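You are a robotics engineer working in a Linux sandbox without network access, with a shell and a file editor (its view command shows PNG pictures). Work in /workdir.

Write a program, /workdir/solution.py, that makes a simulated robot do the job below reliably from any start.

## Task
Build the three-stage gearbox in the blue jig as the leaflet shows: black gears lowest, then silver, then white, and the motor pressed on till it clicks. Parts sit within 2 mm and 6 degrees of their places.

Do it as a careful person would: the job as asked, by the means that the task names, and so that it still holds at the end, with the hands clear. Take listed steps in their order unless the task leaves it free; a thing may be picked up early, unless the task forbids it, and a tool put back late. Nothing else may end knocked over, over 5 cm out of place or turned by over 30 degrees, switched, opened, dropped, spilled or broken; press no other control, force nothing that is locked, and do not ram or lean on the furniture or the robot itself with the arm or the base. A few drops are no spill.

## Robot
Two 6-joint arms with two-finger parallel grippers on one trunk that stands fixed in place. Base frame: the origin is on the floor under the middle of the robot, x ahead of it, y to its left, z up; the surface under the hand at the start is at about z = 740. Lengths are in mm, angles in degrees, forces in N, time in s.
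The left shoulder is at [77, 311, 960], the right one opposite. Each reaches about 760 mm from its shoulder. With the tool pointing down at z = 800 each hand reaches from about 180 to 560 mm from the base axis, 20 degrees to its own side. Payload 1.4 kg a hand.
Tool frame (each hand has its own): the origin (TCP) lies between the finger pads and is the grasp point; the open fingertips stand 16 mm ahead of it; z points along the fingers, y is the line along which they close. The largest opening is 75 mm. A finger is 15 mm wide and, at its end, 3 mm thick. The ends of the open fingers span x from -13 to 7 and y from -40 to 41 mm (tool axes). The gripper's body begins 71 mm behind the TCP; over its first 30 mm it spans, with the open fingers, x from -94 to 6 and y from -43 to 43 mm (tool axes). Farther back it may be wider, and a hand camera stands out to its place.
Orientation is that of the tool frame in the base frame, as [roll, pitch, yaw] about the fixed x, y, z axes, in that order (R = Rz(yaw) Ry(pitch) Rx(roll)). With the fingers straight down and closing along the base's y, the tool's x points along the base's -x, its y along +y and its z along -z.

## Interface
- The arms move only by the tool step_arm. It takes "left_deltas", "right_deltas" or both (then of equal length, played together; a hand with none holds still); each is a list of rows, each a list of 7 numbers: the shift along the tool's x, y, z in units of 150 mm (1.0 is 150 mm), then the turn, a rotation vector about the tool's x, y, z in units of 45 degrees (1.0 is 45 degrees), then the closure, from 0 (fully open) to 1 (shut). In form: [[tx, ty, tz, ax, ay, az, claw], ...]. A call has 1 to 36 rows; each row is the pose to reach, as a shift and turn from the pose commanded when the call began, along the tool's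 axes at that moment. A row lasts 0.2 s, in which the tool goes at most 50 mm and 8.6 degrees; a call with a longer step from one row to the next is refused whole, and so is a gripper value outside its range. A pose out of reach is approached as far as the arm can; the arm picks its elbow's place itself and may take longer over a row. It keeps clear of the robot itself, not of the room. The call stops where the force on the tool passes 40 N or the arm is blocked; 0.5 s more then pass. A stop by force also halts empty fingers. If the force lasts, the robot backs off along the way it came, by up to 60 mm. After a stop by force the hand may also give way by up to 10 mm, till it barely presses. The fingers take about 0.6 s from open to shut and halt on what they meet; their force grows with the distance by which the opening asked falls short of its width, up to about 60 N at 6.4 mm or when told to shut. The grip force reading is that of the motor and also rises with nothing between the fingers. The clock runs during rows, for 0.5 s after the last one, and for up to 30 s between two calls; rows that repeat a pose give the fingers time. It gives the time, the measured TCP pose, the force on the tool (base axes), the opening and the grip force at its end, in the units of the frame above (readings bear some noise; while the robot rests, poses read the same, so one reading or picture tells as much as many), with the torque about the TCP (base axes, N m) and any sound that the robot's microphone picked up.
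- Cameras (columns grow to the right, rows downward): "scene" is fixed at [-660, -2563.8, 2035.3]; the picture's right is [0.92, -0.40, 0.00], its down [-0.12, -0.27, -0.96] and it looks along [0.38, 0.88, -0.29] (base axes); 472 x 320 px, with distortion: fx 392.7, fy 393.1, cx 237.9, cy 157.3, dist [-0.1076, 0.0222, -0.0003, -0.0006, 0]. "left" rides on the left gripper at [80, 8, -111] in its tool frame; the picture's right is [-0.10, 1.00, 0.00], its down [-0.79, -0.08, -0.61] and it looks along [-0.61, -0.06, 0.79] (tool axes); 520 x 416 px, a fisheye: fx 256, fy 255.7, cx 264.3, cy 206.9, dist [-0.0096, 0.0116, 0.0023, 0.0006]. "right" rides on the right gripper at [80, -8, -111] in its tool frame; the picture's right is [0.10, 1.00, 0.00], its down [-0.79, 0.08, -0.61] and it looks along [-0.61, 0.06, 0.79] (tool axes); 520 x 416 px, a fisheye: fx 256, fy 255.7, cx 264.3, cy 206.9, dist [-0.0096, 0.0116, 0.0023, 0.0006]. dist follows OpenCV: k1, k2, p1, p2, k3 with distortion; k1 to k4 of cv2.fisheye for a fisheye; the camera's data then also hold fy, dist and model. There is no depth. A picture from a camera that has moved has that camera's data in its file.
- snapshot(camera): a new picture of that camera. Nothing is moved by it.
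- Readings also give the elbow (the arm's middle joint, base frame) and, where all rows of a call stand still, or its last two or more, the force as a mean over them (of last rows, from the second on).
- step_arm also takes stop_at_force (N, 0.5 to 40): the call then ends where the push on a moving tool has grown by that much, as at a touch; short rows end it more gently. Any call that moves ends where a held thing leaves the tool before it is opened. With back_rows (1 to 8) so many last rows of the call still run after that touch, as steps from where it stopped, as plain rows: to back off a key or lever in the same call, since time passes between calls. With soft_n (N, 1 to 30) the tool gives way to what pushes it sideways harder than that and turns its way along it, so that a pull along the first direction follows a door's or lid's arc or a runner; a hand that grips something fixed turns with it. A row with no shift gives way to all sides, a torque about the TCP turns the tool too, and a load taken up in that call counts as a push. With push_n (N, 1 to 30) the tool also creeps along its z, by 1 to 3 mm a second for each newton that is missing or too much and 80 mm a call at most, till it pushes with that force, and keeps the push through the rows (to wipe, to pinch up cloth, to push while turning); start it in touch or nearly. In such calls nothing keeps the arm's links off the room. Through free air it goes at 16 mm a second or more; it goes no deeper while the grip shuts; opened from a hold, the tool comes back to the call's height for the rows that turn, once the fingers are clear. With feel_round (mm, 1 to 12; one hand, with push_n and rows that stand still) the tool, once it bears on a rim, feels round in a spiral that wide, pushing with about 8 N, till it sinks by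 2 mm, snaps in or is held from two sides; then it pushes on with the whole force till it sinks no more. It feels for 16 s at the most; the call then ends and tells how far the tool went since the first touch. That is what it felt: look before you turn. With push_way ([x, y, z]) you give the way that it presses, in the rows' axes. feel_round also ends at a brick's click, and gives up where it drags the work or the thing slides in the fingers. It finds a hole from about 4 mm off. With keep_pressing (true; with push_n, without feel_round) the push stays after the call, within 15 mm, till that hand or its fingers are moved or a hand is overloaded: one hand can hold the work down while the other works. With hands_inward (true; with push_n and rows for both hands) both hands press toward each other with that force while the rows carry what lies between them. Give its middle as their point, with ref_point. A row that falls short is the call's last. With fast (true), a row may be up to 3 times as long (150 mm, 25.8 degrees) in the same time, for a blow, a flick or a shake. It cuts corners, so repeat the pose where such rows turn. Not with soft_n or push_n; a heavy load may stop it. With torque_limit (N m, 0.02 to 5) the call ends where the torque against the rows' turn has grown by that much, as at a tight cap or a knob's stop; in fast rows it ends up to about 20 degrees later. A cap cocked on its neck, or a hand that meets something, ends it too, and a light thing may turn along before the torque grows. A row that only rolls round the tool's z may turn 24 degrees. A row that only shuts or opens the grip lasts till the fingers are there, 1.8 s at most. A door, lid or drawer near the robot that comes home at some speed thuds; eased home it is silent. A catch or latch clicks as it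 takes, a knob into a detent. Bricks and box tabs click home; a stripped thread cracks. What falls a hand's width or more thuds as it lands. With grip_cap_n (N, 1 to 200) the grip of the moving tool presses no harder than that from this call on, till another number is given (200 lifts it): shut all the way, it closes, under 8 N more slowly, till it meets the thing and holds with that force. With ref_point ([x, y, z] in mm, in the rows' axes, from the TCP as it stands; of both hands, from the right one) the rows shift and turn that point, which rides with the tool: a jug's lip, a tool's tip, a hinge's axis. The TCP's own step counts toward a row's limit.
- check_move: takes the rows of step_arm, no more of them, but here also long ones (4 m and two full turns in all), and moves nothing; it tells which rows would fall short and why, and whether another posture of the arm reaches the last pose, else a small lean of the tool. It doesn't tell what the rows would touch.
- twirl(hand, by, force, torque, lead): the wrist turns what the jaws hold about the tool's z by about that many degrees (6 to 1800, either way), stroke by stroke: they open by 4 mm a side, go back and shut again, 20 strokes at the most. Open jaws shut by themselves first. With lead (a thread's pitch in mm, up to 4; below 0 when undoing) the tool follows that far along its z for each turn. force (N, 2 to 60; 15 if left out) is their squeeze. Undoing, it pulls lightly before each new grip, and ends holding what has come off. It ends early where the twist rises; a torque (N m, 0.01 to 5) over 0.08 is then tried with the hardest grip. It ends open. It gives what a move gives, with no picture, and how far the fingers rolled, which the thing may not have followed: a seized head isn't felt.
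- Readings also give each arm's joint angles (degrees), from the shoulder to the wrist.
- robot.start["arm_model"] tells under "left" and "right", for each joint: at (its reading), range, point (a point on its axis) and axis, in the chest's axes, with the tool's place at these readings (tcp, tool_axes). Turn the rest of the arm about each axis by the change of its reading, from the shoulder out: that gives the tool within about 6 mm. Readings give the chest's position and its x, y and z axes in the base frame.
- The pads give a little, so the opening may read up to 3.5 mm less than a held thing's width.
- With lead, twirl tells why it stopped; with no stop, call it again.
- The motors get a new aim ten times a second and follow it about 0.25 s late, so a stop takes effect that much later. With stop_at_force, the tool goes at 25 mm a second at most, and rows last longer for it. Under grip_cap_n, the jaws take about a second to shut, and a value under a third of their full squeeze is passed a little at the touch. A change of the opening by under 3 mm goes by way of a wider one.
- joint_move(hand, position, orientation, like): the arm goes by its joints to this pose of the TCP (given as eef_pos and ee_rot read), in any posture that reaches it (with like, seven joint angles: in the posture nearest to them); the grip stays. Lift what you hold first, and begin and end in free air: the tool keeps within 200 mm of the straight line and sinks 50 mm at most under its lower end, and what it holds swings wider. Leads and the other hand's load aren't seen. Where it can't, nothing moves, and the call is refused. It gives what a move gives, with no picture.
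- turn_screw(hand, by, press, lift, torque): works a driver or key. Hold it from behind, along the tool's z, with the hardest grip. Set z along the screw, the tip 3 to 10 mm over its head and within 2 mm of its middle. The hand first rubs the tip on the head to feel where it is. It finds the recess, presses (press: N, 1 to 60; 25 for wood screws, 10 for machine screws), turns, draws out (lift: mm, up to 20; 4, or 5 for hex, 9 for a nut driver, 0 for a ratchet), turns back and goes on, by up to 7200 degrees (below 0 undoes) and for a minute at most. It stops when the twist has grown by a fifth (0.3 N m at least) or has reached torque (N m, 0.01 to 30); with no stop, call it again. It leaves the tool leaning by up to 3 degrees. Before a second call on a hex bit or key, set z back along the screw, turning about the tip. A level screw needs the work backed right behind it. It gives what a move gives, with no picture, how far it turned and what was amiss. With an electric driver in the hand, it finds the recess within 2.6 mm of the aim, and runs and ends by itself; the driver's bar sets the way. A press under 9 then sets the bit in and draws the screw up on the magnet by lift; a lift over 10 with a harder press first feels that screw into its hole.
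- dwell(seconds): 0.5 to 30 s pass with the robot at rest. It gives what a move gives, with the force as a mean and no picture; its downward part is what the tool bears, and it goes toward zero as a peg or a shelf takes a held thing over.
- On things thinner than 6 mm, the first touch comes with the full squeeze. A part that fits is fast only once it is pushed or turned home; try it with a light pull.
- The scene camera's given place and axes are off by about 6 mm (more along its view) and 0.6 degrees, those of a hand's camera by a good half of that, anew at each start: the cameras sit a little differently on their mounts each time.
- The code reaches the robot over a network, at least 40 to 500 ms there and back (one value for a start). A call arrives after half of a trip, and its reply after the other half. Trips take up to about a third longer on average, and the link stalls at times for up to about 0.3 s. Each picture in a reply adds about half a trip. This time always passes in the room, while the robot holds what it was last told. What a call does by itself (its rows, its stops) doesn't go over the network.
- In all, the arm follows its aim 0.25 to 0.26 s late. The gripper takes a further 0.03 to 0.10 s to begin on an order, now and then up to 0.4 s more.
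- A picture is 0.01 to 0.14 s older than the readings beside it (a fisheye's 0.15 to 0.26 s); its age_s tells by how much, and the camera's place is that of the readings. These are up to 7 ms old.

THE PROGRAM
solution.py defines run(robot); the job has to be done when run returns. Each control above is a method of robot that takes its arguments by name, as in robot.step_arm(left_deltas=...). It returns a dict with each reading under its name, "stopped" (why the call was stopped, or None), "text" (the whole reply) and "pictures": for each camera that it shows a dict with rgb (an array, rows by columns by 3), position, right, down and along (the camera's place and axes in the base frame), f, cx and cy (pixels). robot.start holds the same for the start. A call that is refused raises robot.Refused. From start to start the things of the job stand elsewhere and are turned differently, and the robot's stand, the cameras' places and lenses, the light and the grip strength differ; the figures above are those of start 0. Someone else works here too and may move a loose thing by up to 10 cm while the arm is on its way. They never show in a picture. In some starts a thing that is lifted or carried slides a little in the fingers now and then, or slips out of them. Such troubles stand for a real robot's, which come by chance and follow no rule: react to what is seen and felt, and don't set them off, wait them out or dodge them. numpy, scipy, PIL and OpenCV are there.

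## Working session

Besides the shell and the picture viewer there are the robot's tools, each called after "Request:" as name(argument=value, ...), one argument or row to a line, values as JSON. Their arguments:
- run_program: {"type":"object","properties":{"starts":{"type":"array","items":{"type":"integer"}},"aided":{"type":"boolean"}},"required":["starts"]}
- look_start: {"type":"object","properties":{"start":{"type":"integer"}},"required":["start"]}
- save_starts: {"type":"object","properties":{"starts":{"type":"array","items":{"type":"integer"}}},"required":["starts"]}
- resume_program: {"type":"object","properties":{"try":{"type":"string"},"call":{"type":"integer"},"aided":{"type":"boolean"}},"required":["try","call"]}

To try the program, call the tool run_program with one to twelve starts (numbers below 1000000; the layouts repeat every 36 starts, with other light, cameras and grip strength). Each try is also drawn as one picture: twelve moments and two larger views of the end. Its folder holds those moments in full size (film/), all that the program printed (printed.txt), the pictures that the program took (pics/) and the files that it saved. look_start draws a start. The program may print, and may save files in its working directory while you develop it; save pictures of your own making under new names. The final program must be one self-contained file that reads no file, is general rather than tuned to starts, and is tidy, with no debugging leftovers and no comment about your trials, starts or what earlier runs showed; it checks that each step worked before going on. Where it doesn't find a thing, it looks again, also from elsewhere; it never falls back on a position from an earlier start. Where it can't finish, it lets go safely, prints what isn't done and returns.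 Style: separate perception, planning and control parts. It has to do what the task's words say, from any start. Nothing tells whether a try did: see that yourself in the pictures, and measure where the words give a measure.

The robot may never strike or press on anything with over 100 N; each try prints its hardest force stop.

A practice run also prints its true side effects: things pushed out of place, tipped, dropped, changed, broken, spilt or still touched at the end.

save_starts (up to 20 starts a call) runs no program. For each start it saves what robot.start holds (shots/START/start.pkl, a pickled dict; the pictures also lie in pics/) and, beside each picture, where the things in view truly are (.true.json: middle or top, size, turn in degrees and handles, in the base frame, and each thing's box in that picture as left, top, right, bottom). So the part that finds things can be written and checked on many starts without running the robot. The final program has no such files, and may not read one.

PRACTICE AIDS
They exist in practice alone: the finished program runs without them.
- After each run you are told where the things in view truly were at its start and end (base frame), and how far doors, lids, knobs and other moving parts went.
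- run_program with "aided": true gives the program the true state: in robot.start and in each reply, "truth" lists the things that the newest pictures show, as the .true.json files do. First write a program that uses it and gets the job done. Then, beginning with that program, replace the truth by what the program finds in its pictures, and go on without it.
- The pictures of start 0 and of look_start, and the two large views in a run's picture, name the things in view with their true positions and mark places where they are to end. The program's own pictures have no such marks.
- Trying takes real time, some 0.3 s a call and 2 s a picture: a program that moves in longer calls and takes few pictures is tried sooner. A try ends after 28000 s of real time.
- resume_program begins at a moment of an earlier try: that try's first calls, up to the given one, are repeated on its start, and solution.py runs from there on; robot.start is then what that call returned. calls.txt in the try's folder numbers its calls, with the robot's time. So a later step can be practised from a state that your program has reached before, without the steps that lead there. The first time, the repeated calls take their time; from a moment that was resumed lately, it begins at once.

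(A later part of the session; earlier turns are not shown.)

```bash
cd /workdir; cat src/50_job.py
```

```text
# ================================================================ the job

@dataclass(eq=False)
class Seat:
    """Where a part belongs: at its home in the jig's frame, resting on the part in another seat.

    Coming down, the part meets a pin, a bore or a dowel at each of the entry heights. It is let
    go at the release height, and may then lie beside its home by the play, a twist.
    """
    name: str
    kind: Kind
    base: 'Seat'
    home: np.ndarray
    entries: tuple = ()
    release: float = 1.0
    play: tuple = (.3, .3, .2, .15, .15, .5)
    colour: str = None
    part: Thing = None

    @property
    def offset(self):
        return inverse(self.base.home) @ self.home

    @property
    def pose(self):
        return self.base.part.pose @ self.offset

    def mismatch(self, part):
        """How far a part's shade is from the colour that the seat needs."""
        darkest, lightest = PLANET_SHADES.get(self.colour, (-np.inf, np.inf))
        return max(darkest - part.shade, 0, part.shade - lightest)

    def suits(self, part):
        """Whether a part may be one for this seat. A gear's colour is sure only from close by."""
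        return part.kind is self.kind and not (part.inspected and self.mismatch(part))


def leaflet():
    """The jig and then the seats, in the order of the leaflet's steps. One pin of each disc points away from the robot."""
    pins = turn('z', -90)
    jig = Seat('jig', JIG, None, np.eye(4))
    housing = Seat('cover', COVER, jig, shift(z=22), (14, DOWEL_LENGTH))
    disc = Seat('spindle', SPINDLE, housing, pins @ shift(z=13), (46,), 3, (.3, .3, .2, .1, .1, 3))
    seats = [jig, housing, Seat('bearing', BEARING, housing, shift(z=51), (5,), 2), disc]
    for colour, ring, planet_height, ring_height in zip(PLANET_SHADES, RINGS, (64, 79, 94), (56, 74, 89)):
        if colour != 'black':
            home = pins @ shift(z=planet_height - 14.5)
            disc = Seat(f'carrier for the {colour} stage', CARRIER, jig, home, (9,), 4.5, (1, 1, .2, .2, .2, 3))
            seats.append(disc)
        for number, angle in enumerate(PIN_ANGLES, 1):
            home = pins @ turn('z', angle) @ shift(PIN_CIRCLE, 0, planet_height)
            seats.append(Seat(f'{colour} planet {number}', PLANET, disc, home, (PIN_LENGTH,), 3.5, (.4, .4, .3, .3, .3, 1), colour))
        housing = Seat(ring.name, ring, housing, shift(z=ring_height), (planet_height + 9.5 - ring_height, DOWEL_LENGTH))
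        seats.append(housing)
    return seats + [Seat('motor', MOTOR, housing, shift(z=95), (7,), 0)]


class Scout:
    """Takes the arms' cameras round the bench."""
    SURVEY = [(0, 310, 0), (-36, 330, 0), (-38, 500, 15), (-10, 500, 15), (20, 500, 15), (36, 310, 0)]
    JIG_VIEWS = [(240, 0, 10, 10), (220, 55, 15, 15), (200, 30, 30, 20), (220, -30, 30, 10), (230, -55, 10, 25), (250, 0, 0, 35)]

    def __init__(self, bench, arms, planner):
        self.bench, self.arms, self.planner = bench, arms, planner
        self.rounds = 0

    def park(self, arm):
        goal = arm.chain.solve(hand_pose(arm.chain, 65 * arm.side, 330, 980, 0))
        if abs(arm.q - goal).max() > 5:
            arm.move(*self.planner.route(arm, goal))

    def go(self, arm, q):
        """Takes an arm to a posture, with the other arm out of the way."""
        self.park(self.arms[arm is self.arms[0]])
        arm.move(*self.planner.route(arm, q), rest=2)

    def pictures(self, arm, postures):
        """A picture from each of the postures that the arm can get to."""
        for q in postures:
            if q is None:
                continue
            try:
                self.go(arm, q)
            except Setback as setback:
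                print(f'A view is left out: {setback}.')
            else:
                yield arm.picture()

    def survey(self):
        """Pictures of the whole bench, each time from other places."""
        swing, roll = wrap(12 * self.rounds, 36), 25 * (self.rounds % 2)
        self.rounds += 1
        return [picture for arm in self.arms for picture in self.pictures(arm, [
            arm.chain.solve(hand_pose(arm.chain, (azimuth + swing) * arm.side, radius, TABLE + 190, pitch, roll))
            for azimuth, radius, pitch in self.SURVEY])]

    def calibrate(self, arm, jig, earlier):
        """Learns an arm's errors, and the jig's place, from views of the jig all round."""
        pictures, seen = [picture for picture in earlier if picture.sensor is arm.sensor], 0
        for picture in self.pictures(arm, (self.planner.view(arm, jig.middle() + (0, 0, 10), *view) for view in self.JIG_VIEWS)):
            seen += self.bench.observe(picture, jig).good
            pictures.append(picture)
        if seen >= 3:
            self.bench.see_fingers(pictures)
        return seen >= 3

    def find_jig(self, pictures):
        """Picks the jig from the pictures one by one, as the cameras do not agree yet."""
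        options = []
        for picture in pictures:
            for guess in Finder(self.bench, [picture]).find([JIG]):
                options.append((guess.density * guess.gain, guess.thing.pose))
                self.bench.forget(guess.thing)
        if not options:
            return None
        pose = max(options, key=lambda option: option[0])[1]
        yaw = 90 + wrap(heading(pose[:3, 0]) - 90, 180)
        return self.bench.add(Thing(JIG, shift(*pose[:2, 3], TABLE) @ turn('z', yaw)), [15, 15, .1, .03, .03, 7])

    def explore(self):
        """Finds the jig, calibrates both arms on it, and finds everything else."""
        for _ in range(3):
            pictures = self.survey()
            jig = self.find_jig(pictures)
            if jig and all(self.calibrate(arm, jig, pictures) for arm in self.arms[::-1]):
                self.bench.table = Table()
                finder = Finder(self.bench, pictures)
                finder.find_fixtures(jig)
                finder.find_parts()
                if any(map(self.bench.lacks, PARTS)):
                    Finder(self.bench, self.survey()).find_parts()
                return jig
            if jig:
                self.bench.forget(jig)
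        raise Setback('the jig is not to be found')

    def look_round(self, point, kind):
        """Looks round a point from up to three sides, till no part of a kind is lacking."""
        arm = min(self.arms, key=lambda arm: length(point - arm.chain.base) - 60 * (length(point - arm.tool()[:3, 3]) < 200))
        point = np.r_[point[:2], TABLE]
        for picture in self.pictures(arm, (self.planner.view(arm, point, 290, roll, 5, 5) for roll in (0, 60, -60))):
            Finder(self.bench, [picture]).find_parts()
            if not self.bench.lacks(kind):
                return

    def look_everywhere(self, kind):
        """Finds all loose parts anew. If one of a kind is still lacking, mirages and fallen parts get a chance."""
        pictures = self.survey()
        for part in self.bench.loose_parts():
            self.bench.forget(part)
        finder = Finder(self.bench, pictures)
        finder.find_parts()
        if self.bench.lacks(kind):
            self.bench.mirages.clear()
            self.bench.fallen.add(kind)
            finder.find_parts()


class Fitter:
    """Takes parts from the bench and fits them, one at a time."""
    TRIES, HOVER, SINK, SQUEEZE = 10, 4.0, 5.0, 6.5
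    PROBES = [(0, 0, 0), (0, 0, 0), (-1.6, 0, 0), (1.6, 0, 0), (0, 1.6, 0), (0, -1.6, 0), (0, 0, 3), (0, 0, -3)]
    HAND_WEIGHTS = (1, 1, .1, .25, .25, .15)

    def __init__(self, bench, planner, scout, seats):
        self.bench, self.planner, self.scout, self.seats = bench, planner, scout, seats
        self.arm, self.part, self.handicaps = scout.arms[0], None, np.zeros(2)

    @property
    def holding(self):
        return bool(self.part and self.part.holder)

    @property
    def stack(self):
        return [seat.part for seat in self.seats if seat.part]

    def housing(self):
        """The top part of the housing, or the bare jig."""
        return [thing for thing in self.stack if thing.kind.period == 180][-1]

    def on_stack(self, part):
        return length((part.middle() - self.stack[0].middle())[:2]) < 32

    def fit(self, seat):
        """Fits a part to its seat, trying again after each setback, and then rather with the other arm."""
        setbacks, self.handicaps = 0, np.zeros(2)
        for tries in range(self.TRIES):
            try:
                if setbacks:
                    self.recover(seat, regrip=setbacks > 1 or seat.kind is PLANET)
                if not self.holding and not (self.part and self.part.fitted):
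                    setbacks = 0
                    self.fetch(seat, wary=tries % 3 == 2)
                inserting = self.holding
                if inserting:
                    self.insert(seat)
                if self.has_gone_home(felt=inserting and 'thud' not in self.arm.heard):
                    seat.part, self.part = self.part, None
                    return
                print(f'The {seat.name} has not gone home.')
                setbacks = 0
            except Setback as setback:
                print(f'The {seat.name} is tried again: {setback}.')
                setbacks += 1
            self.handicaps[self.scout.arms.index(self.arm)] += 2 * tries
        raise Setback(f'the {seat.name} could not be fitted')

    def recover(self, seat, regrip):
        """Backs the working hand off. A part that it does not hold is looked for anew: at its
        seat if it was last over the stack, otherwise round where it was."""
        arm, part = self.arm, self.part
        if not part:
            return
        arm.grip(arm.asked_opening)
        if self.holding and arm.opening < part.kind.width - 4:
            self.let_go(Planner.RELEASE_GAP)
        if arm.tool()[2, 3] < TABLE + 190:
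            arm.rise(35 if self.holding else max(35, part.highest() + 25 - arm.fingertips()[2]))
        if self.holding:
            if regrip:
                self.set_down(self.planner.spare_pose(arm, part))
        elif self.on_stack(part):
            self.bench.put(part, seat.base.part, seat.offset, seat.play)
        else:
            if not part.inspected:
                self.bench.mirages.append(part)
            self.lose_part()

    def lose_part(self):
        """Forgets where the part was, and looks round that place for it."""
        part, self.part = self.part, None
        self.bench.forget(part)
        self.bench.fallen |= {PLANET} & {part.kind}
        self.scout.look_round(part.middle(), part.kind)

    # ------------------------------------------------------------ fetching a part

    def candidates(self, seat):
        """The loose parts that may be for a seat, the likeliest first. The darkest gears go first."""
        return sorted(filter(seat.suits, self.bench.loose_parts()), key=lambda part: (
            not self.on_stack(part), seat.mismatch(part) > 0.3, part.shade * bool(seat.colour) - 0.25 * (part is self.part)))

    def fetch(self, seat, wary):
        """Ends with the part for a seat in a hand, gripped in a way that suits the seat.
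        The arm that has had a look at it is favoured, more so with each look."""
        relays, seen, handicaps, rounds = 0, None, self.handicaps.copy(), self.scout.rounds
        for _ in range(20):
            if not self.candidates(seat) and self.scout.rounds < rounds + 2:
                self.part = None
                self.scout.look_everywhere(seat.kind)
            if not self.candidates(seat):
                raise Setback('it is not to be found')
            part = self.part = self.candidates(seat)[0]
            plan = self.planner.plan(part, shift(z=seat.release) @ seat.pose, handicaps, relays, wary)
            arm = self.arm = plan.arm
            above = shift(z=max(42, part.kind.shape.height - part.kind.grip_height + 22)) @ part.pose @ plan.grasp
            way = difference(above, arm.tool())
            arm.asked_opening = min(part.kind.width + Planner.PICK_GAP, Gripper.WIDEST)
            if part is not seen or length(way[:3]) > 12 or length(way[3:]) > 12:
                in_doubt = part is not seen and part.kind is PLANET and PLANET in self.bench.fallen
                overhead = self.planner.view(arm, part.middle(), 230, 0, 5, 5) if in_doubt else None
                self.scout.go(arm, arm.aim(above) if overhead is None else overhead)
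            if part is not seen or length(way[:3]) > 60:
                again, seen = part.inspected, self.inspect()
                handicaps = handicaps * again + (2 + 10 * again) * np.array([other is not arm for other in self.scout.arms])
            elif plan.stroke is not None:
                self.rake(plan)
                wary = False
            else:
                self.pick(plan.grasp)
                if plan.relay is None:
                    return
                self.set_down(plan.relay)
                relays, seen, handicaps = relays + 1, None, np.zeros(2)
        raise Setback('it could not be taken')

    def inspect(self):
        """Finds the part anew from close by, and returns it. If it has gone, it is looked for nearby."""
        part, picture = self.part, self.arm.picture()
        if self.on_stack(part):
            self.bench.loosen(part, Bench.LOOSE)
            if self.bench.observe(picture, part).good or part.inspected:
                return part
        self.bench.forget(part)
        self.part = Finder(self.bench, [picture]).find_near(part)
        if self.part:
            self.part.inspected = not (part.kind is PLANET and self.part.toppled())
        else:
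            self.bench.mirages.append(part)
            self.scout.look_round(part.middle(), part.kind)
        return self.part

    def rake(self, plan):
        """Draws the part along with shut fingers, and looks where it has got to."""
        arm, part = self.arm, self.part
        start = part.pose @ plan.grasp
        arm.grip(0)
        arm.poise(start, arm.fingertips(), 10, self.HAND_WEIGHTS, 1.5, 4)
        arm.dip(arm.fingertips(), (arm.tool() - start)[2, 3] + 8)
        arm.glide(shift(*plan.stroke - (0, 0, 8)) @ start, 0.1, free=False)
        arm.rise(50)
        arm.grip(Gripper.WIDEST)
        part.place = shift(*plan.stroke / 2) @ part.place
        self.lose_part()

    def pick(self, grasp):
        """Grips the part and lifts it. Flat parts leave little room, so the floor is felt for first."""
        arm, part, kind = self.arm, self.part, self.part.kind
        self.planner.failed.append(part.pose @ grasp)
        arm.poise(part.pose @ grasp, arm.fingertips(), 10, self.HAND_WEIGHTS, 2.5, 1)
        if not self.bench.observe(arm.picture(), part, lenient=True).fair:
            raise Setback('it is not under the hand')
        if kind in SMALL_PARTS and not self.on_stack(part) and not part.toppled():
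            self.feel_floor(grasp)
        for tries in itertools.count():
            error = arm.error(part.pose @ grasp, arm.fingertips())
            if abs(error[2]) < kind.grip_slack and length(error[:2]) < 3.5:
                break
            if tries > 6:
                raise Setback('the fingers do not get down beside it')
            arm.poise(part.pose @ grasp, arm.fingertips(), 8, self.HAND_WEIGHTS, 0.9, 4)
            arm.dip(arm.fingertips(), -arm.error(part.pose @ grasp, arm.fingertips())[2], free=True)
        arm.grip(kind.width - self.SQUEEZE)
        if not -3.5 < arm.opening - kind.width < 2:
            arm.grip(kind.width + Planner.PICK_GAP)
            raise Setback('the fingers did not close on it')
        self.planner.failed.pop()
        self.bench.take(part, arm.sensor)
        arm.drive.load(kind.mass)
        arm.rise(55 if kind is SPINDLE else 30)

    def feel_floor(self, grasp):
        """Lowers the open fingers beside the part till they rest on the floor."""
        arm, part = self.arm, self.part
        arm.poise(shift(z=-part.kind.grip_height) @ part.pose @ grasp, arm.fingertips(), 11, self.HAND_WEIGHTS, 0.9, 4)
        arm.dip(arm.fingertips(), arm.fingertips()[2] - part.pose[2, 3] + 3)
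        for depth in (7, 7, 10, 14, 18):
            before = arm.fingertips()[2]
            arm.dip(arm.fingertips(), depth)
            if before - 1.5 < arm.fingertips()[2] and -8 < arm.fingertips()[2] - part.pose[2, 3] < 4:
                self.bench.touch_floor(part, arm.sensor)
                return
        raise Setback('the fingers do not get down to the floor')

    def check_grip(self, picture):
        """Finds the held part in a picture; it may have slid in the fingers, or out of them."""
        if self.arm.opening < self.part.kind.width - 4:
            raise Setback('it has slipped out of the fingers')
        self.bench.follow_grip(picture, self.part)

    def let_go(self, gap):
        """Opens the fingers by a gap."""
        part = self.part
        part.place, part.holder = part.pose, None
        self.arm.drive.load(0)
        self.arm.grip(part.kind.width + gap)

    def set_down(self, pose):
        """Lays the held part on the mat."""
        arm, part = self.arm, self.part
        self.scout.go(arm, arm.aim(shift(z=25) @ pose @ inverse(part.place)))
        self.check_grip(arm.picture())
        arm.poise(pose @ inverse(part.place), part.pose[:3, 3], self.HOVER + 1, (.2, .2, .15, .8, .8, .1), 0.9, 4)
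        arm.dip(part.pose[:3, 3], (part.pose - pose)[2, 3] + self.SINK)
        self.let_go(Planner.PICK_GAP)
        part.place = shift(*(part.pose - pose)[:2, 3]) @ pose
        self.bench.belief.reset(part, np.diag(Bench.UPRIGHT ** 2))
        arm.rise(part.kind.shape.height - part.kind.grip_height + 20)

    # ------------------------------------------------------------ fitting it

    def look_at_stack(self):
        """Takes a picture and learns from the jig, the top housing part and the top disc in it.
        While a disc is being filled, its gears show how it is turned."""
        picture, stack = self.arm.picture(), self.stack
        discs = [thing for thing in stack if thing.kind.period == 120]
        gears = stack[stack.index(discs[-1]) + 1:] if self.part.kind is PLANET else []
        for thing in dict.fromkeys([stack[0], self.housing(), *gears, *discs[-1:]]):
            self.bench.observe(picture, thing)
        return picture

    def insert(self, seat):
        """Takes the held part to its seat and lets it go there. A motor that has clicked on stays on."""
        arm, part = self.arm, self.part
        alike = turn('z', np.arange(0, 360, part.kind.period or 10))
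        raised = shift(z=seat.release + 3) @ seat.pose
        part.place = part.place @ inverse(self.planner.best_pose(arm, part, raised @ alike, True)) @ raised
        top = max(thing.highest() for thing in self.stack)
        self.scout.go(arm, arm.aim(self.tool_over(seat, top - seat.pose[2, 3] + 12)))
        self.check_grip(self.look_at_stack())
        arm.heard = ''
        try:
            for entry in seat.entries:
                self.enter(seat, entry)
            if part.kind is MOTOR:
                self.click_on()
            else:
                self.lower(seat)
        except Setback:
            if not arm.clicked:
                raise
        self.free_fingers()
        self.unsettle(seat.base, 5)
        self.bench.put(part, seat.base.part, seat.offset, seat.play)
        self.let_go(min(Planner.RELEASE_GAP, 0.4 * part.kind.width))
        arm.rise(part.kind.shape.height - part.kind.grip_height + 22)

    def free_fingers(self):
        """Lifts the fingertips out of the ring round a carrier: opened there, they would wedge in it."""
        arm, part = self.arm, self.part
        for _ in range(4 * (part.kind is CARRIER)):
            depth = self.housing().highest() - DOWEL_LENGTH - arm.fingertips()[2]
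            if depth < -1:
                arm.grip(part.kind.width + Planner.RELEASE_GAP)
                if arm.opening > arm.asked_opening - 3:
                    return
                arm.grip(part.kind.width - self.SQUEEZE)
            arm.rise(max(depth + 2.5, 2), 0.1)

    def unsettle(self, seat, yaw):
        """Allows for a disc's having been pushed about within its play and turned, with its gears."""
        if seat.kind.period == 120:
            self.bench.loosen(seat.part, (0.7 * seat.play[0], 0.7 * seat.play[1], 0, 0, 0, yaw))
            for rider in self.seats:
                if rider.base is seat and rider.part:
                    self.bench.put(rider.part, seat.part, rider.offset, rider.play)

    def tool_over(self, seat, height, aside=np.eye(4)):
        """The tool's pose that holds the part at a height over its seat, and a little aside in the seat's frame."""
        return shift(z=height) @ seat.pose @ aside @ inverse(self.part.place)

    def height(self, seat):
        return self.part.pose[2, 3] - seat.pose[2, 3]

    def tip(self):
        """The middle of the held part's face that meets the stack."""
        return apply(self.part.pose, (0, 0, {COVER: 25, MOTOR: 5}.get(self.part.kind, 0)))

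    def weights(self, upward=0.15):
        """How much each of the six errors of the held part's pose matters."""
        tilt = 0.15 + self.part.kind.shape.radius / 150
        return 1, 1, upward, tilt, tilt, {0: .02, 120: .3, 180: .6}[self.part.kind.period]

    def hover(self, seat, entry, aside):
        """Brings the held part onto the shoulder's arc through an entry."""
        if entry == seat.entries[0]:
            self.arm.poise(self.tool_over(seat, entry, aside), self.tip(), self.HOVER, self.weights(), 0.8, 3)
            self.check_grip(self.look_at_stack())
        self.arm.poise(self.tool_over(seat, entry, aside), self.tip(), self.HOVER, self.weights(), 0.45, 6)

    def enter(self, seat, entry):
        """Lowers the held part past an entry. If it stays on top, it is tried a little aside.
        A part that only binds on the dowels drops home when it is let go."""
        arm, dowels = self.arm, entry == DOWEL_LENGTH
        outward = turn('z', heading(self.tip() - arm.chain.base) - heading(seat.pose[:3, 0]))[:2, :2]
        inside = entry - min(2.5, entry / 3)
        for tries, (*offset, yaw) in enumerate(self.PROBES[:2 if dowels else 8 if seat.kind is MOTOR else 6]):
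            if tries:
                self.unsettle(seat.base, 2)
                arm.rise(7, 0.1)
            self.hover(seat, entry, shift(*outward @ offset) @ turn('z', yaw))
            arm.dip(self.tip(), self.height(seat) - entry + self.SINK)
            if self.height(seat) > inside:
                arm.press(self.tip(), 5)
            if self.height(seat) < inside or arm.clicked:
                return
            self.bench.touch(self.part, seat.base.part, seat.pose[2, 3] + entry - 0.4)
        if not dowels:
            raise Setback('it does not go in')

    def lower(self, seat):
        """Takes the part on down to its release height. What has play is drawn to the middle of it."""
        if self.height(seat) > seat.release + 10:
            self.arm.glide(self.tool_over(seat, seat.release), 0.06, free=False)
        self.sink(seat)
        if seat.kind in (SPINDLE, CARRIER, PLANET):
            goal = shift(z=seat.release + 1) @ self.stack[0].pose @ seat.home @ inverse(self.part.place)
            self.arm.settle(goal, self.tip(), np.diag(self.weights(upward=0.3)), 0.8, 3)
            self.sink(seat)
        if seat.kind is PLANET and self.height(seat) > seat.release + 2.7:
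            raise Setback('it does not go down')

    def sink(self, seat):
        for _ in range(2):
            if self.height(seat) > seat.release + 2.5:
                self.arm.dip(self.tip(), self.height(seat) - seat.release + 1)

    def click_on(self):
        """Presses the motor on, harder each time, till it has clicked."""
        for force in (6, 12, 20):
            self.arm.press(self.tip(), force)
            if self.arm.clicked:
                return
        raise Setback('it does not click')

    def has_gone_home(self, felt):
        """Looks whether the part sits in its seat; in doubt, from other sides too. The motor has
        to have clicked. A part that shows only faintly counts if it was felt to go in."""
        arm, part = self.arm, self.part
        if part.kind is MOTOR and arm.clicked:
            return True
        fits, offsets, allowed = [], [], {180: 1.8, 120: 3.0, 0: 3.6}[part.kind.period]
        least, glimpsed = (0.6, False) if part.kind is PLANET else (Fit.LEAST_SUPPORT, True)
        for roll in (0, 50, -50):
            if roll or not felt:
                view = self.planner.view(arm, part.middle(), 190, roll, 5, 20)
                if view is None:
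                    continue
                self.scout.go(arm, view)
            picture = self.look_at_stack()
            if part.kind is PLANET:
                glimpsed |= self.bench.observe(picture, part).good
            fit, offset = self.bench.misplacement(picture, part)
            if fit.support > least:
                fits.append(fit)
                offsets.append(offset)
                if part.kind is not MOTOR and (felt or len(fits) > 1) and np.median(offsets) < allowed * (1 if roll else 0.8):
                    return True
        if fits:
            part.place, part.fitted = max(fits, key=lambda fit: fit.support).pose, False
            self.bench.belief.reset(part, np.diag(Bench.LOOSE ** 2))
        elif felt and glimpsed:
            return True
        else:
            self.lose_part()
        return False

    def build(self):
        """Fills the seats that are still empty, in their order."""
        if not self.stack:
            self.seats[0].part = self.scout.explore()
        for seat in self.seats:
            if not seat.part:
                self.fit(seat)

    def withdraw(self):
        """Sets down what a hand may still hold, and takes both hands clear."""
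        for _ in range(3):
            try:
                if self.holding:
                    self.recover(next(seat for seat in self.seats if not seat.part), regrip=True)
                for arm in self.scout.arms:
                    self.scout.park(arm)
                return
            except Setback as setback:
                print(f'The hands are not clear yet: {setback}.')


def run(robot):
    bench, seats = Bench(), leaflet()
    arms = [Arm(robot, name, bench.belief) for name in ('right', 'left')]
    planner = Planner(bench, arms)
    fitter = Fitter(bench, planner, Scout(bench, arms, planner), seats)
    try:
        fitter.build()
        print('The gearbox is built.')
    except Setback as setback:
        print(f'Not finished: {setback}. Still to fit:', ', '.join(seat.name for seat in seats[1:] if not seat.part))
    fitter.withdraw()
```

```bash
cd /workdir; cat src/24_bench.py src/25_search.py
```

```text
class Table:
    """The outline of the mat, as far as it has been seen."""

    def __init__(self):
        self.corners = np.zeros((0, 2))

    def widen(self, points):
        points = np.float32(np.vstack([self.corners, points]))
        if len(points):
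            self.corners = cv2.approxPolyDP(cv2.convexHull(points), 2, True)[:, 0]

    def margin(self, points):
        """How far points lie within the outline."""
        sides = np.roll(self.corners, -1, 0) - self.corners
        margins = [(points[..., :2] - corner) @ (side[::-1] * (-1, 1) / length(side)) for corner, side in zip(self.corners, sides)]
        return np.min(margins + [np.full(points.shape[:-1], np.inf)], 0)


class Bench:
    """The things that are known, kept up to date together with the arms' calibrations. A mirage
    is a part that was seen from afar but is not there."""
    UPRIGHT, TILTED, ASKEW = np.array([[6, 6, .3, .3, .3, 12], [6, 6, 1, 3, 3, 15], [6, 6, 3, 10, 10, 15]])
    LOOSE, SLID = np.array([[2, 2, 3.5, 3, 3, 3], [1, 1, 3, 6, 6, 1]])
    SLACK = np.diag([.2 ** 2] * 3 + [.05 ** 2] * 3)

    def __init__(self):
        self.belief = Belief()
        self.things, self.mirages = [], []
        self.table, self.fallen = Table(), set()

    def add(self, thing, spread):
        self.things.append(thing)
        self.belief.reset(thing, np.diag(np.square(spread)))
        return thing

    def forget(self, thing):
        self.things.remove(thing)
        self.belief.drop(thing)

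    def loosen(self, thing, spread):
        """Allows for a thing's having moved by about that twist."""
        self.belief.derive(thing, self.belief.rows((thing, np.eye(6))), np.diag(np.square(spread)))

    def lacks(self, kind):
        return sum(thing.kind is kind for thing in self.things) < kind.count

    def tilts(self, kind):
        """The tilts to reckon with: the rare ones only for a kind of which a part may have fallen."""
        return kind.tilts + kind.fallen_tilts * (kind in self.fallen)

    def loose_parts(self):
        return [thing for thing in self.things if thing.kind in PARTS and not thing.fitted and not thing.holder]

    def hiders(self, picture, thing):
        """The things that may stand between a camera and a thing, or close behind a gear."""
        way, reach = thing.middle() - picture.eye, 1.4 if thing.kind is PLANET else 1

        def aside(other):
            to = other.middle() - picture.eye
            return length(to - way * np.clip(to @ way / (way @ way), 0, reach)) - other.kind.shape.extent

        return [other for other in self.things if other is not thing and aside(other) < thing.kind.shape.extent]

    def fits_in(self, thing):
        """Whether a thing would lie on the table, and not inside another one."""
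        points = apply(thing.pose, np.vstack([thing.kind.shape.rims, thing.kind.shape.middle]))
        near = [other for other in self.things if other.kind in PARTS + [JIG] and
                length(other.middle() - thing.middle()) < other.kind.shape.extent + thing.kind.shape.extent]
        return self.table.margin(thing.middle()) > 6 and all(
            other.kind.shape.distance(apply(inverse(other.pose), points)).min() > -4 for other in near)

    def doubts(self, thing):
        return any(other.kind is thing.kind and length(other.middle() - thing.middle()) < 20 for other in self.mirages)

    def floor(self, point):
        """The height of the flat surface under a point."""
        heights = [TABLE]
        for thing in self.things:
            if thing.kind in (JIG, KIT_PLATE, TRAY):
                base = next(piece for piece in thing.kind.shape.pieces if isinstance(piece, Box))
                if base.distance(apply(inverse(thing.pose), point) * (1, 1, 0)) <= 0:
                    heights.append(TABLE + base.top)
        return max(heights)

    def floors(self, part):
        """The heights of the flat surfaces under a part."""
        reach = 0.6 * min(part.kind.shape.radius, 25)
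        return {self.floor(part.middle() + way) for way in [0, *reach * turn('z', range(0, 360, 60))[:, :3, 0]]}

    def footing(self, part, spread):
        """The spread of a resting part's pose, widened where there is a step in the floor under it."""
        return np.maximum(spread, np.ptp([*self.floors(part)]) * np.array([0, 0, .6, .3, .3, 0]))

    def seen_from(self, picture, thing):
        """The rows that give a thing's twist relative to a camera."""
        origin = thing.pose[:3, 3]
        return self.belief.rows(*thing.terms(origin), (picture.sensor, -picture.sensor.camera_jacobian(picture, origin)))

    def prior(self, picture, thing):
        return self.belief.spread(self.seen_from(picture, thing)) + self.SLACK

    def fit(self, picture, thing, spread=np.zeros(6)):
        """Fits a thing to a picture, allowing it a further spread, and learns nothing from it."""
        picture.place()
        return fit_edges(picture, thing, self.prior(picture, thing) + np.diag(np.square(spread)), self.hiders(picture, thing))

    def learn(self, picture, thing, fit):
        self.belief.update(self.seen_from(picture, thing), fit.measured, fit.noise)
        picture.place()

    def observe(self, picture, thing, lenient=False):
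        """Fits a thing to a picture and, if the fit is good enough, learns from it."""
        fit = self.fit(picture, thing)
        if fit.good or lenient and fit.fair:
            self.learn(picture, thing, fit)
        return fit

    def misplacement(self, picture, part):
        """Fits a part to a picture loosely. Returns the fit, and how far it has the part's ears,
        or else its middle, from where they should be, across the line of sight."""
        fit = self.fit(picture, part, self.LOOSE)
        marks = [(side * EAR * (part.kind.period == 180), 0, part.kind.shape.height - DOWEL_LENGTH) for side in (-1, 1)]
        rays = apply(part.pose, marks) - picture.eye
        return fit, (length(np.cross(apply(fit.pose, marks) - picture.eye, rays)) / length(rays)).max()

    def follow_grip(self, picture, part):
        """Learns from a picture how a held part lies. It is taken to have slid only if its edges clearly say so."""
        self.allow_slide(part, 0.4)
        held, slid = self.fit(picture, part), self.fit(picture, part, self.SLID)
        clear = slid.support > max(held.support * held.good - 0.05, Fit.LEAST_SUPPORT + 0.8 / np.sqrt(slid.count + 1))
        if clear and length(slid.measured[:3]) < 0.9 * part.kind.shape.radius and slid.surprise_under(self.prior(picture, part)) > 14:
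            self.allow_slide(part, 3)
            self.learn(picture, part, slid)
        elif held.good:
            self.learn(picture, part, held)

    def see_fingers(self, pictures):
        """Learns the camera's mount from the open fingers, which stand out in the median of many pictures."""
        picture, sensor = copy.copy(pictures[-1]), pictures[-1].sensor
        picture.contrast, picture.opening = np.median([other.contrast for other in pictures], 0), 10 * Gripper.WIDEST
        picture.place()
        origin = picture.tool[:3, 3]
        jacobian = sensor.tool_jacobian(picture.q, picture.play, origin) - sensor.camera_jacobian(picture, origin)
        rows = self.belief.rows((sensor, jacobian))
        fit = fit_edges(picture, Thing(Kind('fingers', Fingertips(), 0), picture.tool), self.belief.spread(rows) + self.SLACK)
        if fit.good:
            self.belief.update(rows, fit.measured, fit.noise)

    def take(self, thing, sensor):
        """The fingers have closed on a thing: they centre it and square its axis to their pads."""
        tool, origin = sensor.present_tool(), thing.pose[:3, 3]
        rows = self.belief.rows(*thing.terms(origin), (sensor, -sensor.tool_jacobian(sensor.q, sensor.play, origin)))
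        rows = turned(tool).T @ rows
        rows[[1, 3, 5]] = 0
        place = inverse(tool) @ thing.pose
        axis = place[:3, 2]
        place = nudged(place, np.r_[0, -place[1, 3], 0, np.cross(axis, axis * (1, 0, 1)) / RAD])
        thing.place, thing.holder, thing.fitted = place, sensor, False
        level = np.cross((0, 1, 0), tool[2, :3])
        noise = np.diag([.15, .15, .15, .5, 1, .5]) ** 2
        noise[:3, :3] += np.outer(level, level)
        noise[3:, 3:] += 4 ** 2 * np.outer(axis, axis)
        self.belief.derive(thing, rows, noise)

    def allow_slide(self, part, distance):
        """Allows for a held part's having slid up or down by about a distance, and swung about the pads."""
        up = part.holder.present_tool()[2, :3]
        noise = np.diag([.3, .05, .3, .15, 3, .15]) ** 2
        noise[:3, :3] += np.outer(up, up)
        self.belief.derive(part, self.belief.rows((part, np.eye(6))), noise * distance ** 2)

    def touch_floor(self, part, sensor):
        """The fingertips rest on the floor on which a part stands."""
        corner = Gripper.lowest(sensor.present_tool())
        rows = self.belief.rows(*part.terms(part.pose[:3, 3]), (sensor, -sensor.tool_jacobian(sensor.q, sensor.play, corner)))
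        self.belief.update(rows[2:3], np.clip([corner[2] - part.pose[2, 3]], -5, 5), np.eye(1) * 0.3 ** 2)

    def touch(self, part, base, height):
        """A held part has come to rest near a height, which rises and falls with that of its base."""
        origin = part.pose[:3, 3]
        rows = self.belief.rows(*part.terms(origin)) - self.belief.rows(*base.terms(origin))
        if abs(height - origin[2]) < 7:
            self.belief.update(rows[2:3], np.clip([height - origin[2]], -3, 3), np.eye(1) * 0.6 ** 2)

    def put(self, thing, base, offset, spread):
        """A thing lies at an offset from another one, give or take the spread."""
        thing.place, thing.holder, thing.fitted = base.pose @ offset, None, True
        self.belief.derive(thing, self.belief.rows(*base.terms(thing.place[:3, 3])), np.diag(np.square(spread)))


def attitudes(kind, tilts):
    """The ways in which a kind of thing can stand upright or at some tilts, as rotations."""
    upright = [turn('z', yaw) for yaw in kind.yaws(15 if kind.period == 180 else 360)]
    return upright + [turn('z', way) @ turn('y', tilt) @ turn('z', yaw) for tilt in tilts
                      for way in range(90, 270 if tilt == 90 else 450, 30) for yaw in kind.yaws(45 if kind.period == 180 else 360)]


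@dataclass(eq=False)
class Guess:
    """A thing that may lie in a picture, its gain in all pictures, and its gain for each pixel."""
    thing: Thing
    sight: Sight
    gain: float = 0.0
    density: float = 0.0
    rivals: list = None

    @property
    def upright(self):
        return tilt_of(self.thing.pose) < 5


class Finder:
    """Finds things in pictures by trying their shapes on the colours that nothing else explains."""
    LEAST_DENSITY, SURE_SUPPORT, TILT_DOUBT = 0.7, 0.62, 0.9
    ANY_TILT = range(15, 91, 15)

    def __init__(self, bench, pictures):
        self.bench, self.sights = bench, [Sight(picture) for picture in pictures]
        bench.table.widen(np.vstack([sight.mat_points() for sight in self.sights]))
        for sight in self.sights:
            sight.keep_within(bench.table)
        loose = bench.loose_parts()
        for thing in bench.things:
            if thing not in loose:
                self.explain(thing)
        for part in loose:
            if self.gone(part):
                bench.forget(part)
        for part in bench.loose_parts():
            self.explain(part)

    def explain(self, thing):
        for sight in self.sights:
            sight.explain(thing)

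    def gone(self, part):
        """Whether a part is missing from a place that is in plain view."""
        gain = covered = 0
        for sight in self.sights:
            picture = sight.picture
            if length(part.middle() - picture.eye) < 300 and picture.shows(apply(part.pose, part.kind.shape.rims), 5).all():
                match = sight.match(part, int(8 / picture.pixel_size(part.middle())))
                gain, covered = gain + match[0], covered + match[1]
        return covered > 60 and gain < 0.1 * covered

    def rested(self, kind, attitude, picture, pixel):
        """A thing that rests in an attitude with its middle at a pixel."""
        middle = apply(attitude, kind.shape.middle)
        above = middle[2] - apply(attitude, kind.shape.rims)[:, 2].min()
        point = picture.at_height(pixel, TABLE + 3 + above)
        point = picture.at_height(pixel, self.bench.floor(point) + above)
        return Thing(kind, shift(*(point - middle)) @ attitude)

    def guesses(self, kinds):
        """Lays each kind upright on each patch, and keeps one guess of a kind for each place."""
        materials = {piece.material for kind in kinds for piece in kind.shape.pieces} - {'mirror'}
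        options = []
        for sight in self.sights:
            for pixel, area, span in sight.blobs(materials):
                scale = sight.picture.pixel_size(sight.picture.at_height(pixel, TABLE + 15))
                for kind in kinds:
                    if area * scale ** 2 > 0.7 * min(kind.shape.radius, 45) ** 2:
                        gain, covered, middle = sight.match(self.rested(kind, np.eye(4), sight.picture, pixel), span // 2 + 2)
                        if gain > 0.1 * covered > 0:
                            options.append(Guess(self.rested(kind, np.eye(4), sight.picture, middle), sight, gain))
        kept = []
        for guess in sorted(options, key=lambda option: -option.gain):
            thing = guess.thing
            if not any(other.thing.kind is thing.kind and length(other.thing.middle() - thing.middle()) < 10 for other in kept):
                kept.append(guess)
        return kept

    def weigh(self, guess):
        gain, covered = np.sum([sight.match(guess.thing, 2)[:2] for sight in self.sights], 0)
        guess.gain, guess.density = gain, gain / (covered + 10)

    def try_attitudes(self, guess, choices):
        """The guess in the attitude that fits best, with the next best ones as its rivals."""
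        kind, picture = guess.thing.kind, guess.sight.picture
        pixel = picture.project(guess.thing.middle())
        slack = int(0.3 * kind.shape.radius / picture.pixel_size(guess.thing.middle())) + 1
        options = []
        for attitude in choices:
            gain, _, middle = guess.sight.match(self.rested(kind, attitude, picture, pixel), slack)
            options.append(Guess(self.rested(kind, attitude, picture, middle), guess.sight, gain))
        options.sort(key=lambda option: -option.gain)
        options = [o for o in options if o.upright][:2] + [o for o in options if not o.upright][:4]
        for option in options:
            self.weigh(option)
            option.rivals = options
        return max(options, key=lambda option: option.gain * (1 if option.upright else self.TILT_DOUBT))

    def find(self, kinds):
        """Adds the things of those kinds that are seen and not yet known, the surest first. Returns their guesses."""
        kinds = [kind for kind in kinds if self.bench.lacks(kind)]
        guesses, found = self.guesses(kinds) if kinds else [], []
        for guess in guesses:
            self.weigh(guess)
        while guesses:
            guess = max(guesses, key=lambda option: option.gain)
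            guesses.remove(guess)
            kind = guess.thing.kind
            if not self.bench.lacks(kind) or not self.bench.fits_in(guess.thing) or self.bench.doubts(guess.thing):
                continue
            if not guess.rivals:
                guesses.append(self.try_attitudes(guess, attitudes(kind, self.bench.tilts(kind))))
            elif guess.density > self.LEAST_DENSITY and (kind is not PLANET or self.outlined(guess)):
                self.adopt(guess.thing, Bench.UPRIGHT if guess.upright else Bench.ASKEW)
                found.append(guess)
                for other in guesses:
                    if length(other.thing.middle() - guess.thing.middle()) < 100:
                        self.weigh(other)
        return found

    def outlined(self, guess):
        """Whether a guess has sharp edges, which a shadow lacks."""
        prior, others = np.diag([1.5, 1.5, 1, 1, 1, 1]) ** 2, self.bench.hiders(guess.sight.picture, guess.thing)
        return any(fit_edges(guess.sight.picture, rival.thing, prior, others).support > 0.6 for rival in guess.rivals)

    def adopt(self, thing, spread):
        thing.shade = np.median(np.concatenate([sight.shades(thing) for sight in self.sights] + [[0]]))
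        self.bench.add(thing, self.bench.footing(thing, spread))
        self.explain(thing)

    def find_parts(self):
        return self.find(LARGE_PARTS) + self.find(SMALL_PARTS)

    def find_near(self, former):
        """Adds the part that lies close to where one was, if there is one. Its edges decide how it
        lies, though for a round part they tell that only from above."""
        kind, point, sight, picture = former.kind, former.middle(), self.sights[0], self.sights[0].picture
        things = [self.rested(kind, np.eye(4), picture, picture.project(point))] + [former] * int(former.toppled())
        pixel = max((sight.match(thing, int(18 / picture.pixel_size(point))) for thing in things), key=lambda match: match[0])[2]
        rounds, options = [(attitudes(kind, self.bench.tilts(kind)), Bench.TILTED)], []
        if kind.period:
            rounds += [(attitudes(kind, tilts), Bench.ASKEW) for tilts in (self.ANY_TILT, kind.fallen_tilts) if tilts]
        elif (picture.eye - point)[2] < 0.9 * length(picture.eye - point):
            rounds = [([turn('z', heading(former.pose[:3, 2])) @ turn('y', 90) if former.toppled() else np.eye(4)], Bench.TILTED)]
        for choices, spread in rounds:
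            guess = self.try_attitudes(Guess(self.rested(kind, np.eye(4), picture, pixel), sight), choices)
            if guess.density > self.LEAST_DENSITY and not any(option[0] > self.SURE_SUPPORT for option in options):
                options += [self.sharpen(variant, Bench.UPRIGHT if rival.upright else spread)
                            for rival in guess.rivals if rival.gain > 0.8 * guess.gain for variant in self.on_each_floor(rival)]
        if options:
            _, part, spread = max(options, key=lambda option: option[0])
            if self.bench.fits_in(part):
                self.adopt(part, spread)
                dark = kind in (RINGS[0], MOTOR)
                fit = self.bench.observe(picture, part, dark)
                if fit.fair if dark else fit.good:
                    return part
                self.bench.forget(part)
        return None

    def on_each_floor(self, guess):
        """The guess, moved along its line of sight onto each level of floor that is near."""
        thing, middle = guess.thing, guess.thing.middle()
        ray, foot = middle - guess.sight.picture.eye, apply(thing.pose, thing.kind.shape.rims)[:, 2].min()
        floors = self.bench.floors(thing) if guess.upright else [self.bench.floor(middle)]
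        for floor in sorted(floors, key=lambda floor: abs(floor - foot)):
            yield replace(guess, thing=Thing(thing.kind, shift(*ray * (floor - foot) / ray[2]) @ thing.pose))

    def sharpen(self, guess, spread):
        """Turns a guess's ears or pins onto the picture. Returns how well its edges fit, the part and the spread."""
        bench, picture = self.bench, guess.sight.picture
        part = bench.add(guess.thing, bench.footing(guess.thing, spread))
        fit = bench.fit(picture, part)
        if part.kind.period:
            found = Thing(part.kind, fit.pose)
            yaw = pin_yaw(picture, found) if part.kind.period == 120 else ear_yaw(picture, found, bench.hiders(picture, part))
            part.place = fit.pose @ turn('z', yaw)
            fit = bench.fit(picture, part)
        bench.forget(part)
        rests = abs(apply(fit.pose, part.kind.shape.rims)[:, 2].min() - bench.floor(part.middle())) < 7
        return fit.support * (1 if guess.upright else self.TILT_DOUBT * rests * (tilt_of(fit.pose) > 6)), part, spread

    def find_flat(self, kind, material, half_sizes, yaws, offset=0.0):
        """Finds a large thing by the rectangle of its colour on the table, offset along its x."""
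        cell, low = 5, np.array([100, -900])
        grid = np.dstack([*np.mgrid[low[0]:1100:cell, low[1]:900:cell], np.full((1000 // cell, 1800 // cell), TABLE + 3)])
        total, weight = np.zeros(grid.shape[:2]), np.full(grid.shape[:2], 0.3)
        for sight in self.sights:
            pixels = np.float32(sight.picture.project(grid))
            total += cv2.remap(sight.gain(material) / Sight.MOST_GAIN, pixels, None, cv2.INTER_NEAREST)
            weight += cv2.remap(np.float32(sight.open), pixels, None, cv2.INTER_NEAREST)
        reach = int(length(half_sizes) / cell) + 8
        around = np.dstack(np.mgrid[-reach:reach + 1, -reach:reach + 1]) * cell
        options = []
        for yaw in yaws:
            beyond = (abs(around @ turn('z', yaw)[:2, :2]) - half_sizes).max(2)
            pattern = np.float32(np.where(beyond < 0, 1, -1) * (abs(beyond) < 24))
            scores = cv2.filter2D(np.float32(total / weight), -1, pattern, borderType=cv2.BORDER_CONSTANT) / abs(pattern).sum()
            options.append((scores.max(), yaw, low + cell * np.array(np.unravel_index(scores.argmax(), scores.shape))))
        score, yaw, point = max(options, key=lambda option: option[0])
        if score > 0.2:
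            thing = self.bench.add(Thing(kind, shift(*point, TABLE) @ turn('z', yaw) @ shift(-offset)), [5, 5, .3, .03, .03, 2])
            for sight in sorted(self.sights, key=lambda sight: length(sight.picture.eye - thing.middle()))[:3]:
                if kind is not LEAFLET:
                    self.bench.observe(sight.picture, thing)
            self.explain(thing)

    def find_fixtures(self, jig):
        """Finds what stands about besides the parts. The kit plate lies square to the jig."""
        yaw = heading(jig.pose[:3, 0])
        for kind, *description in ((KIT_PLATE, 'cream', (137, 101), yaw + np.arange(-4, 5, 2)),
                                   (TRAY, 'blue', (100, 80), range(0, 180, 3)),
                                   (LEAFLET, 'paper', (70, 210), range(-30, 31, 2), -26)):
            if self.bench.lacks(kind):
                self.find_flat(kind, *description)
```

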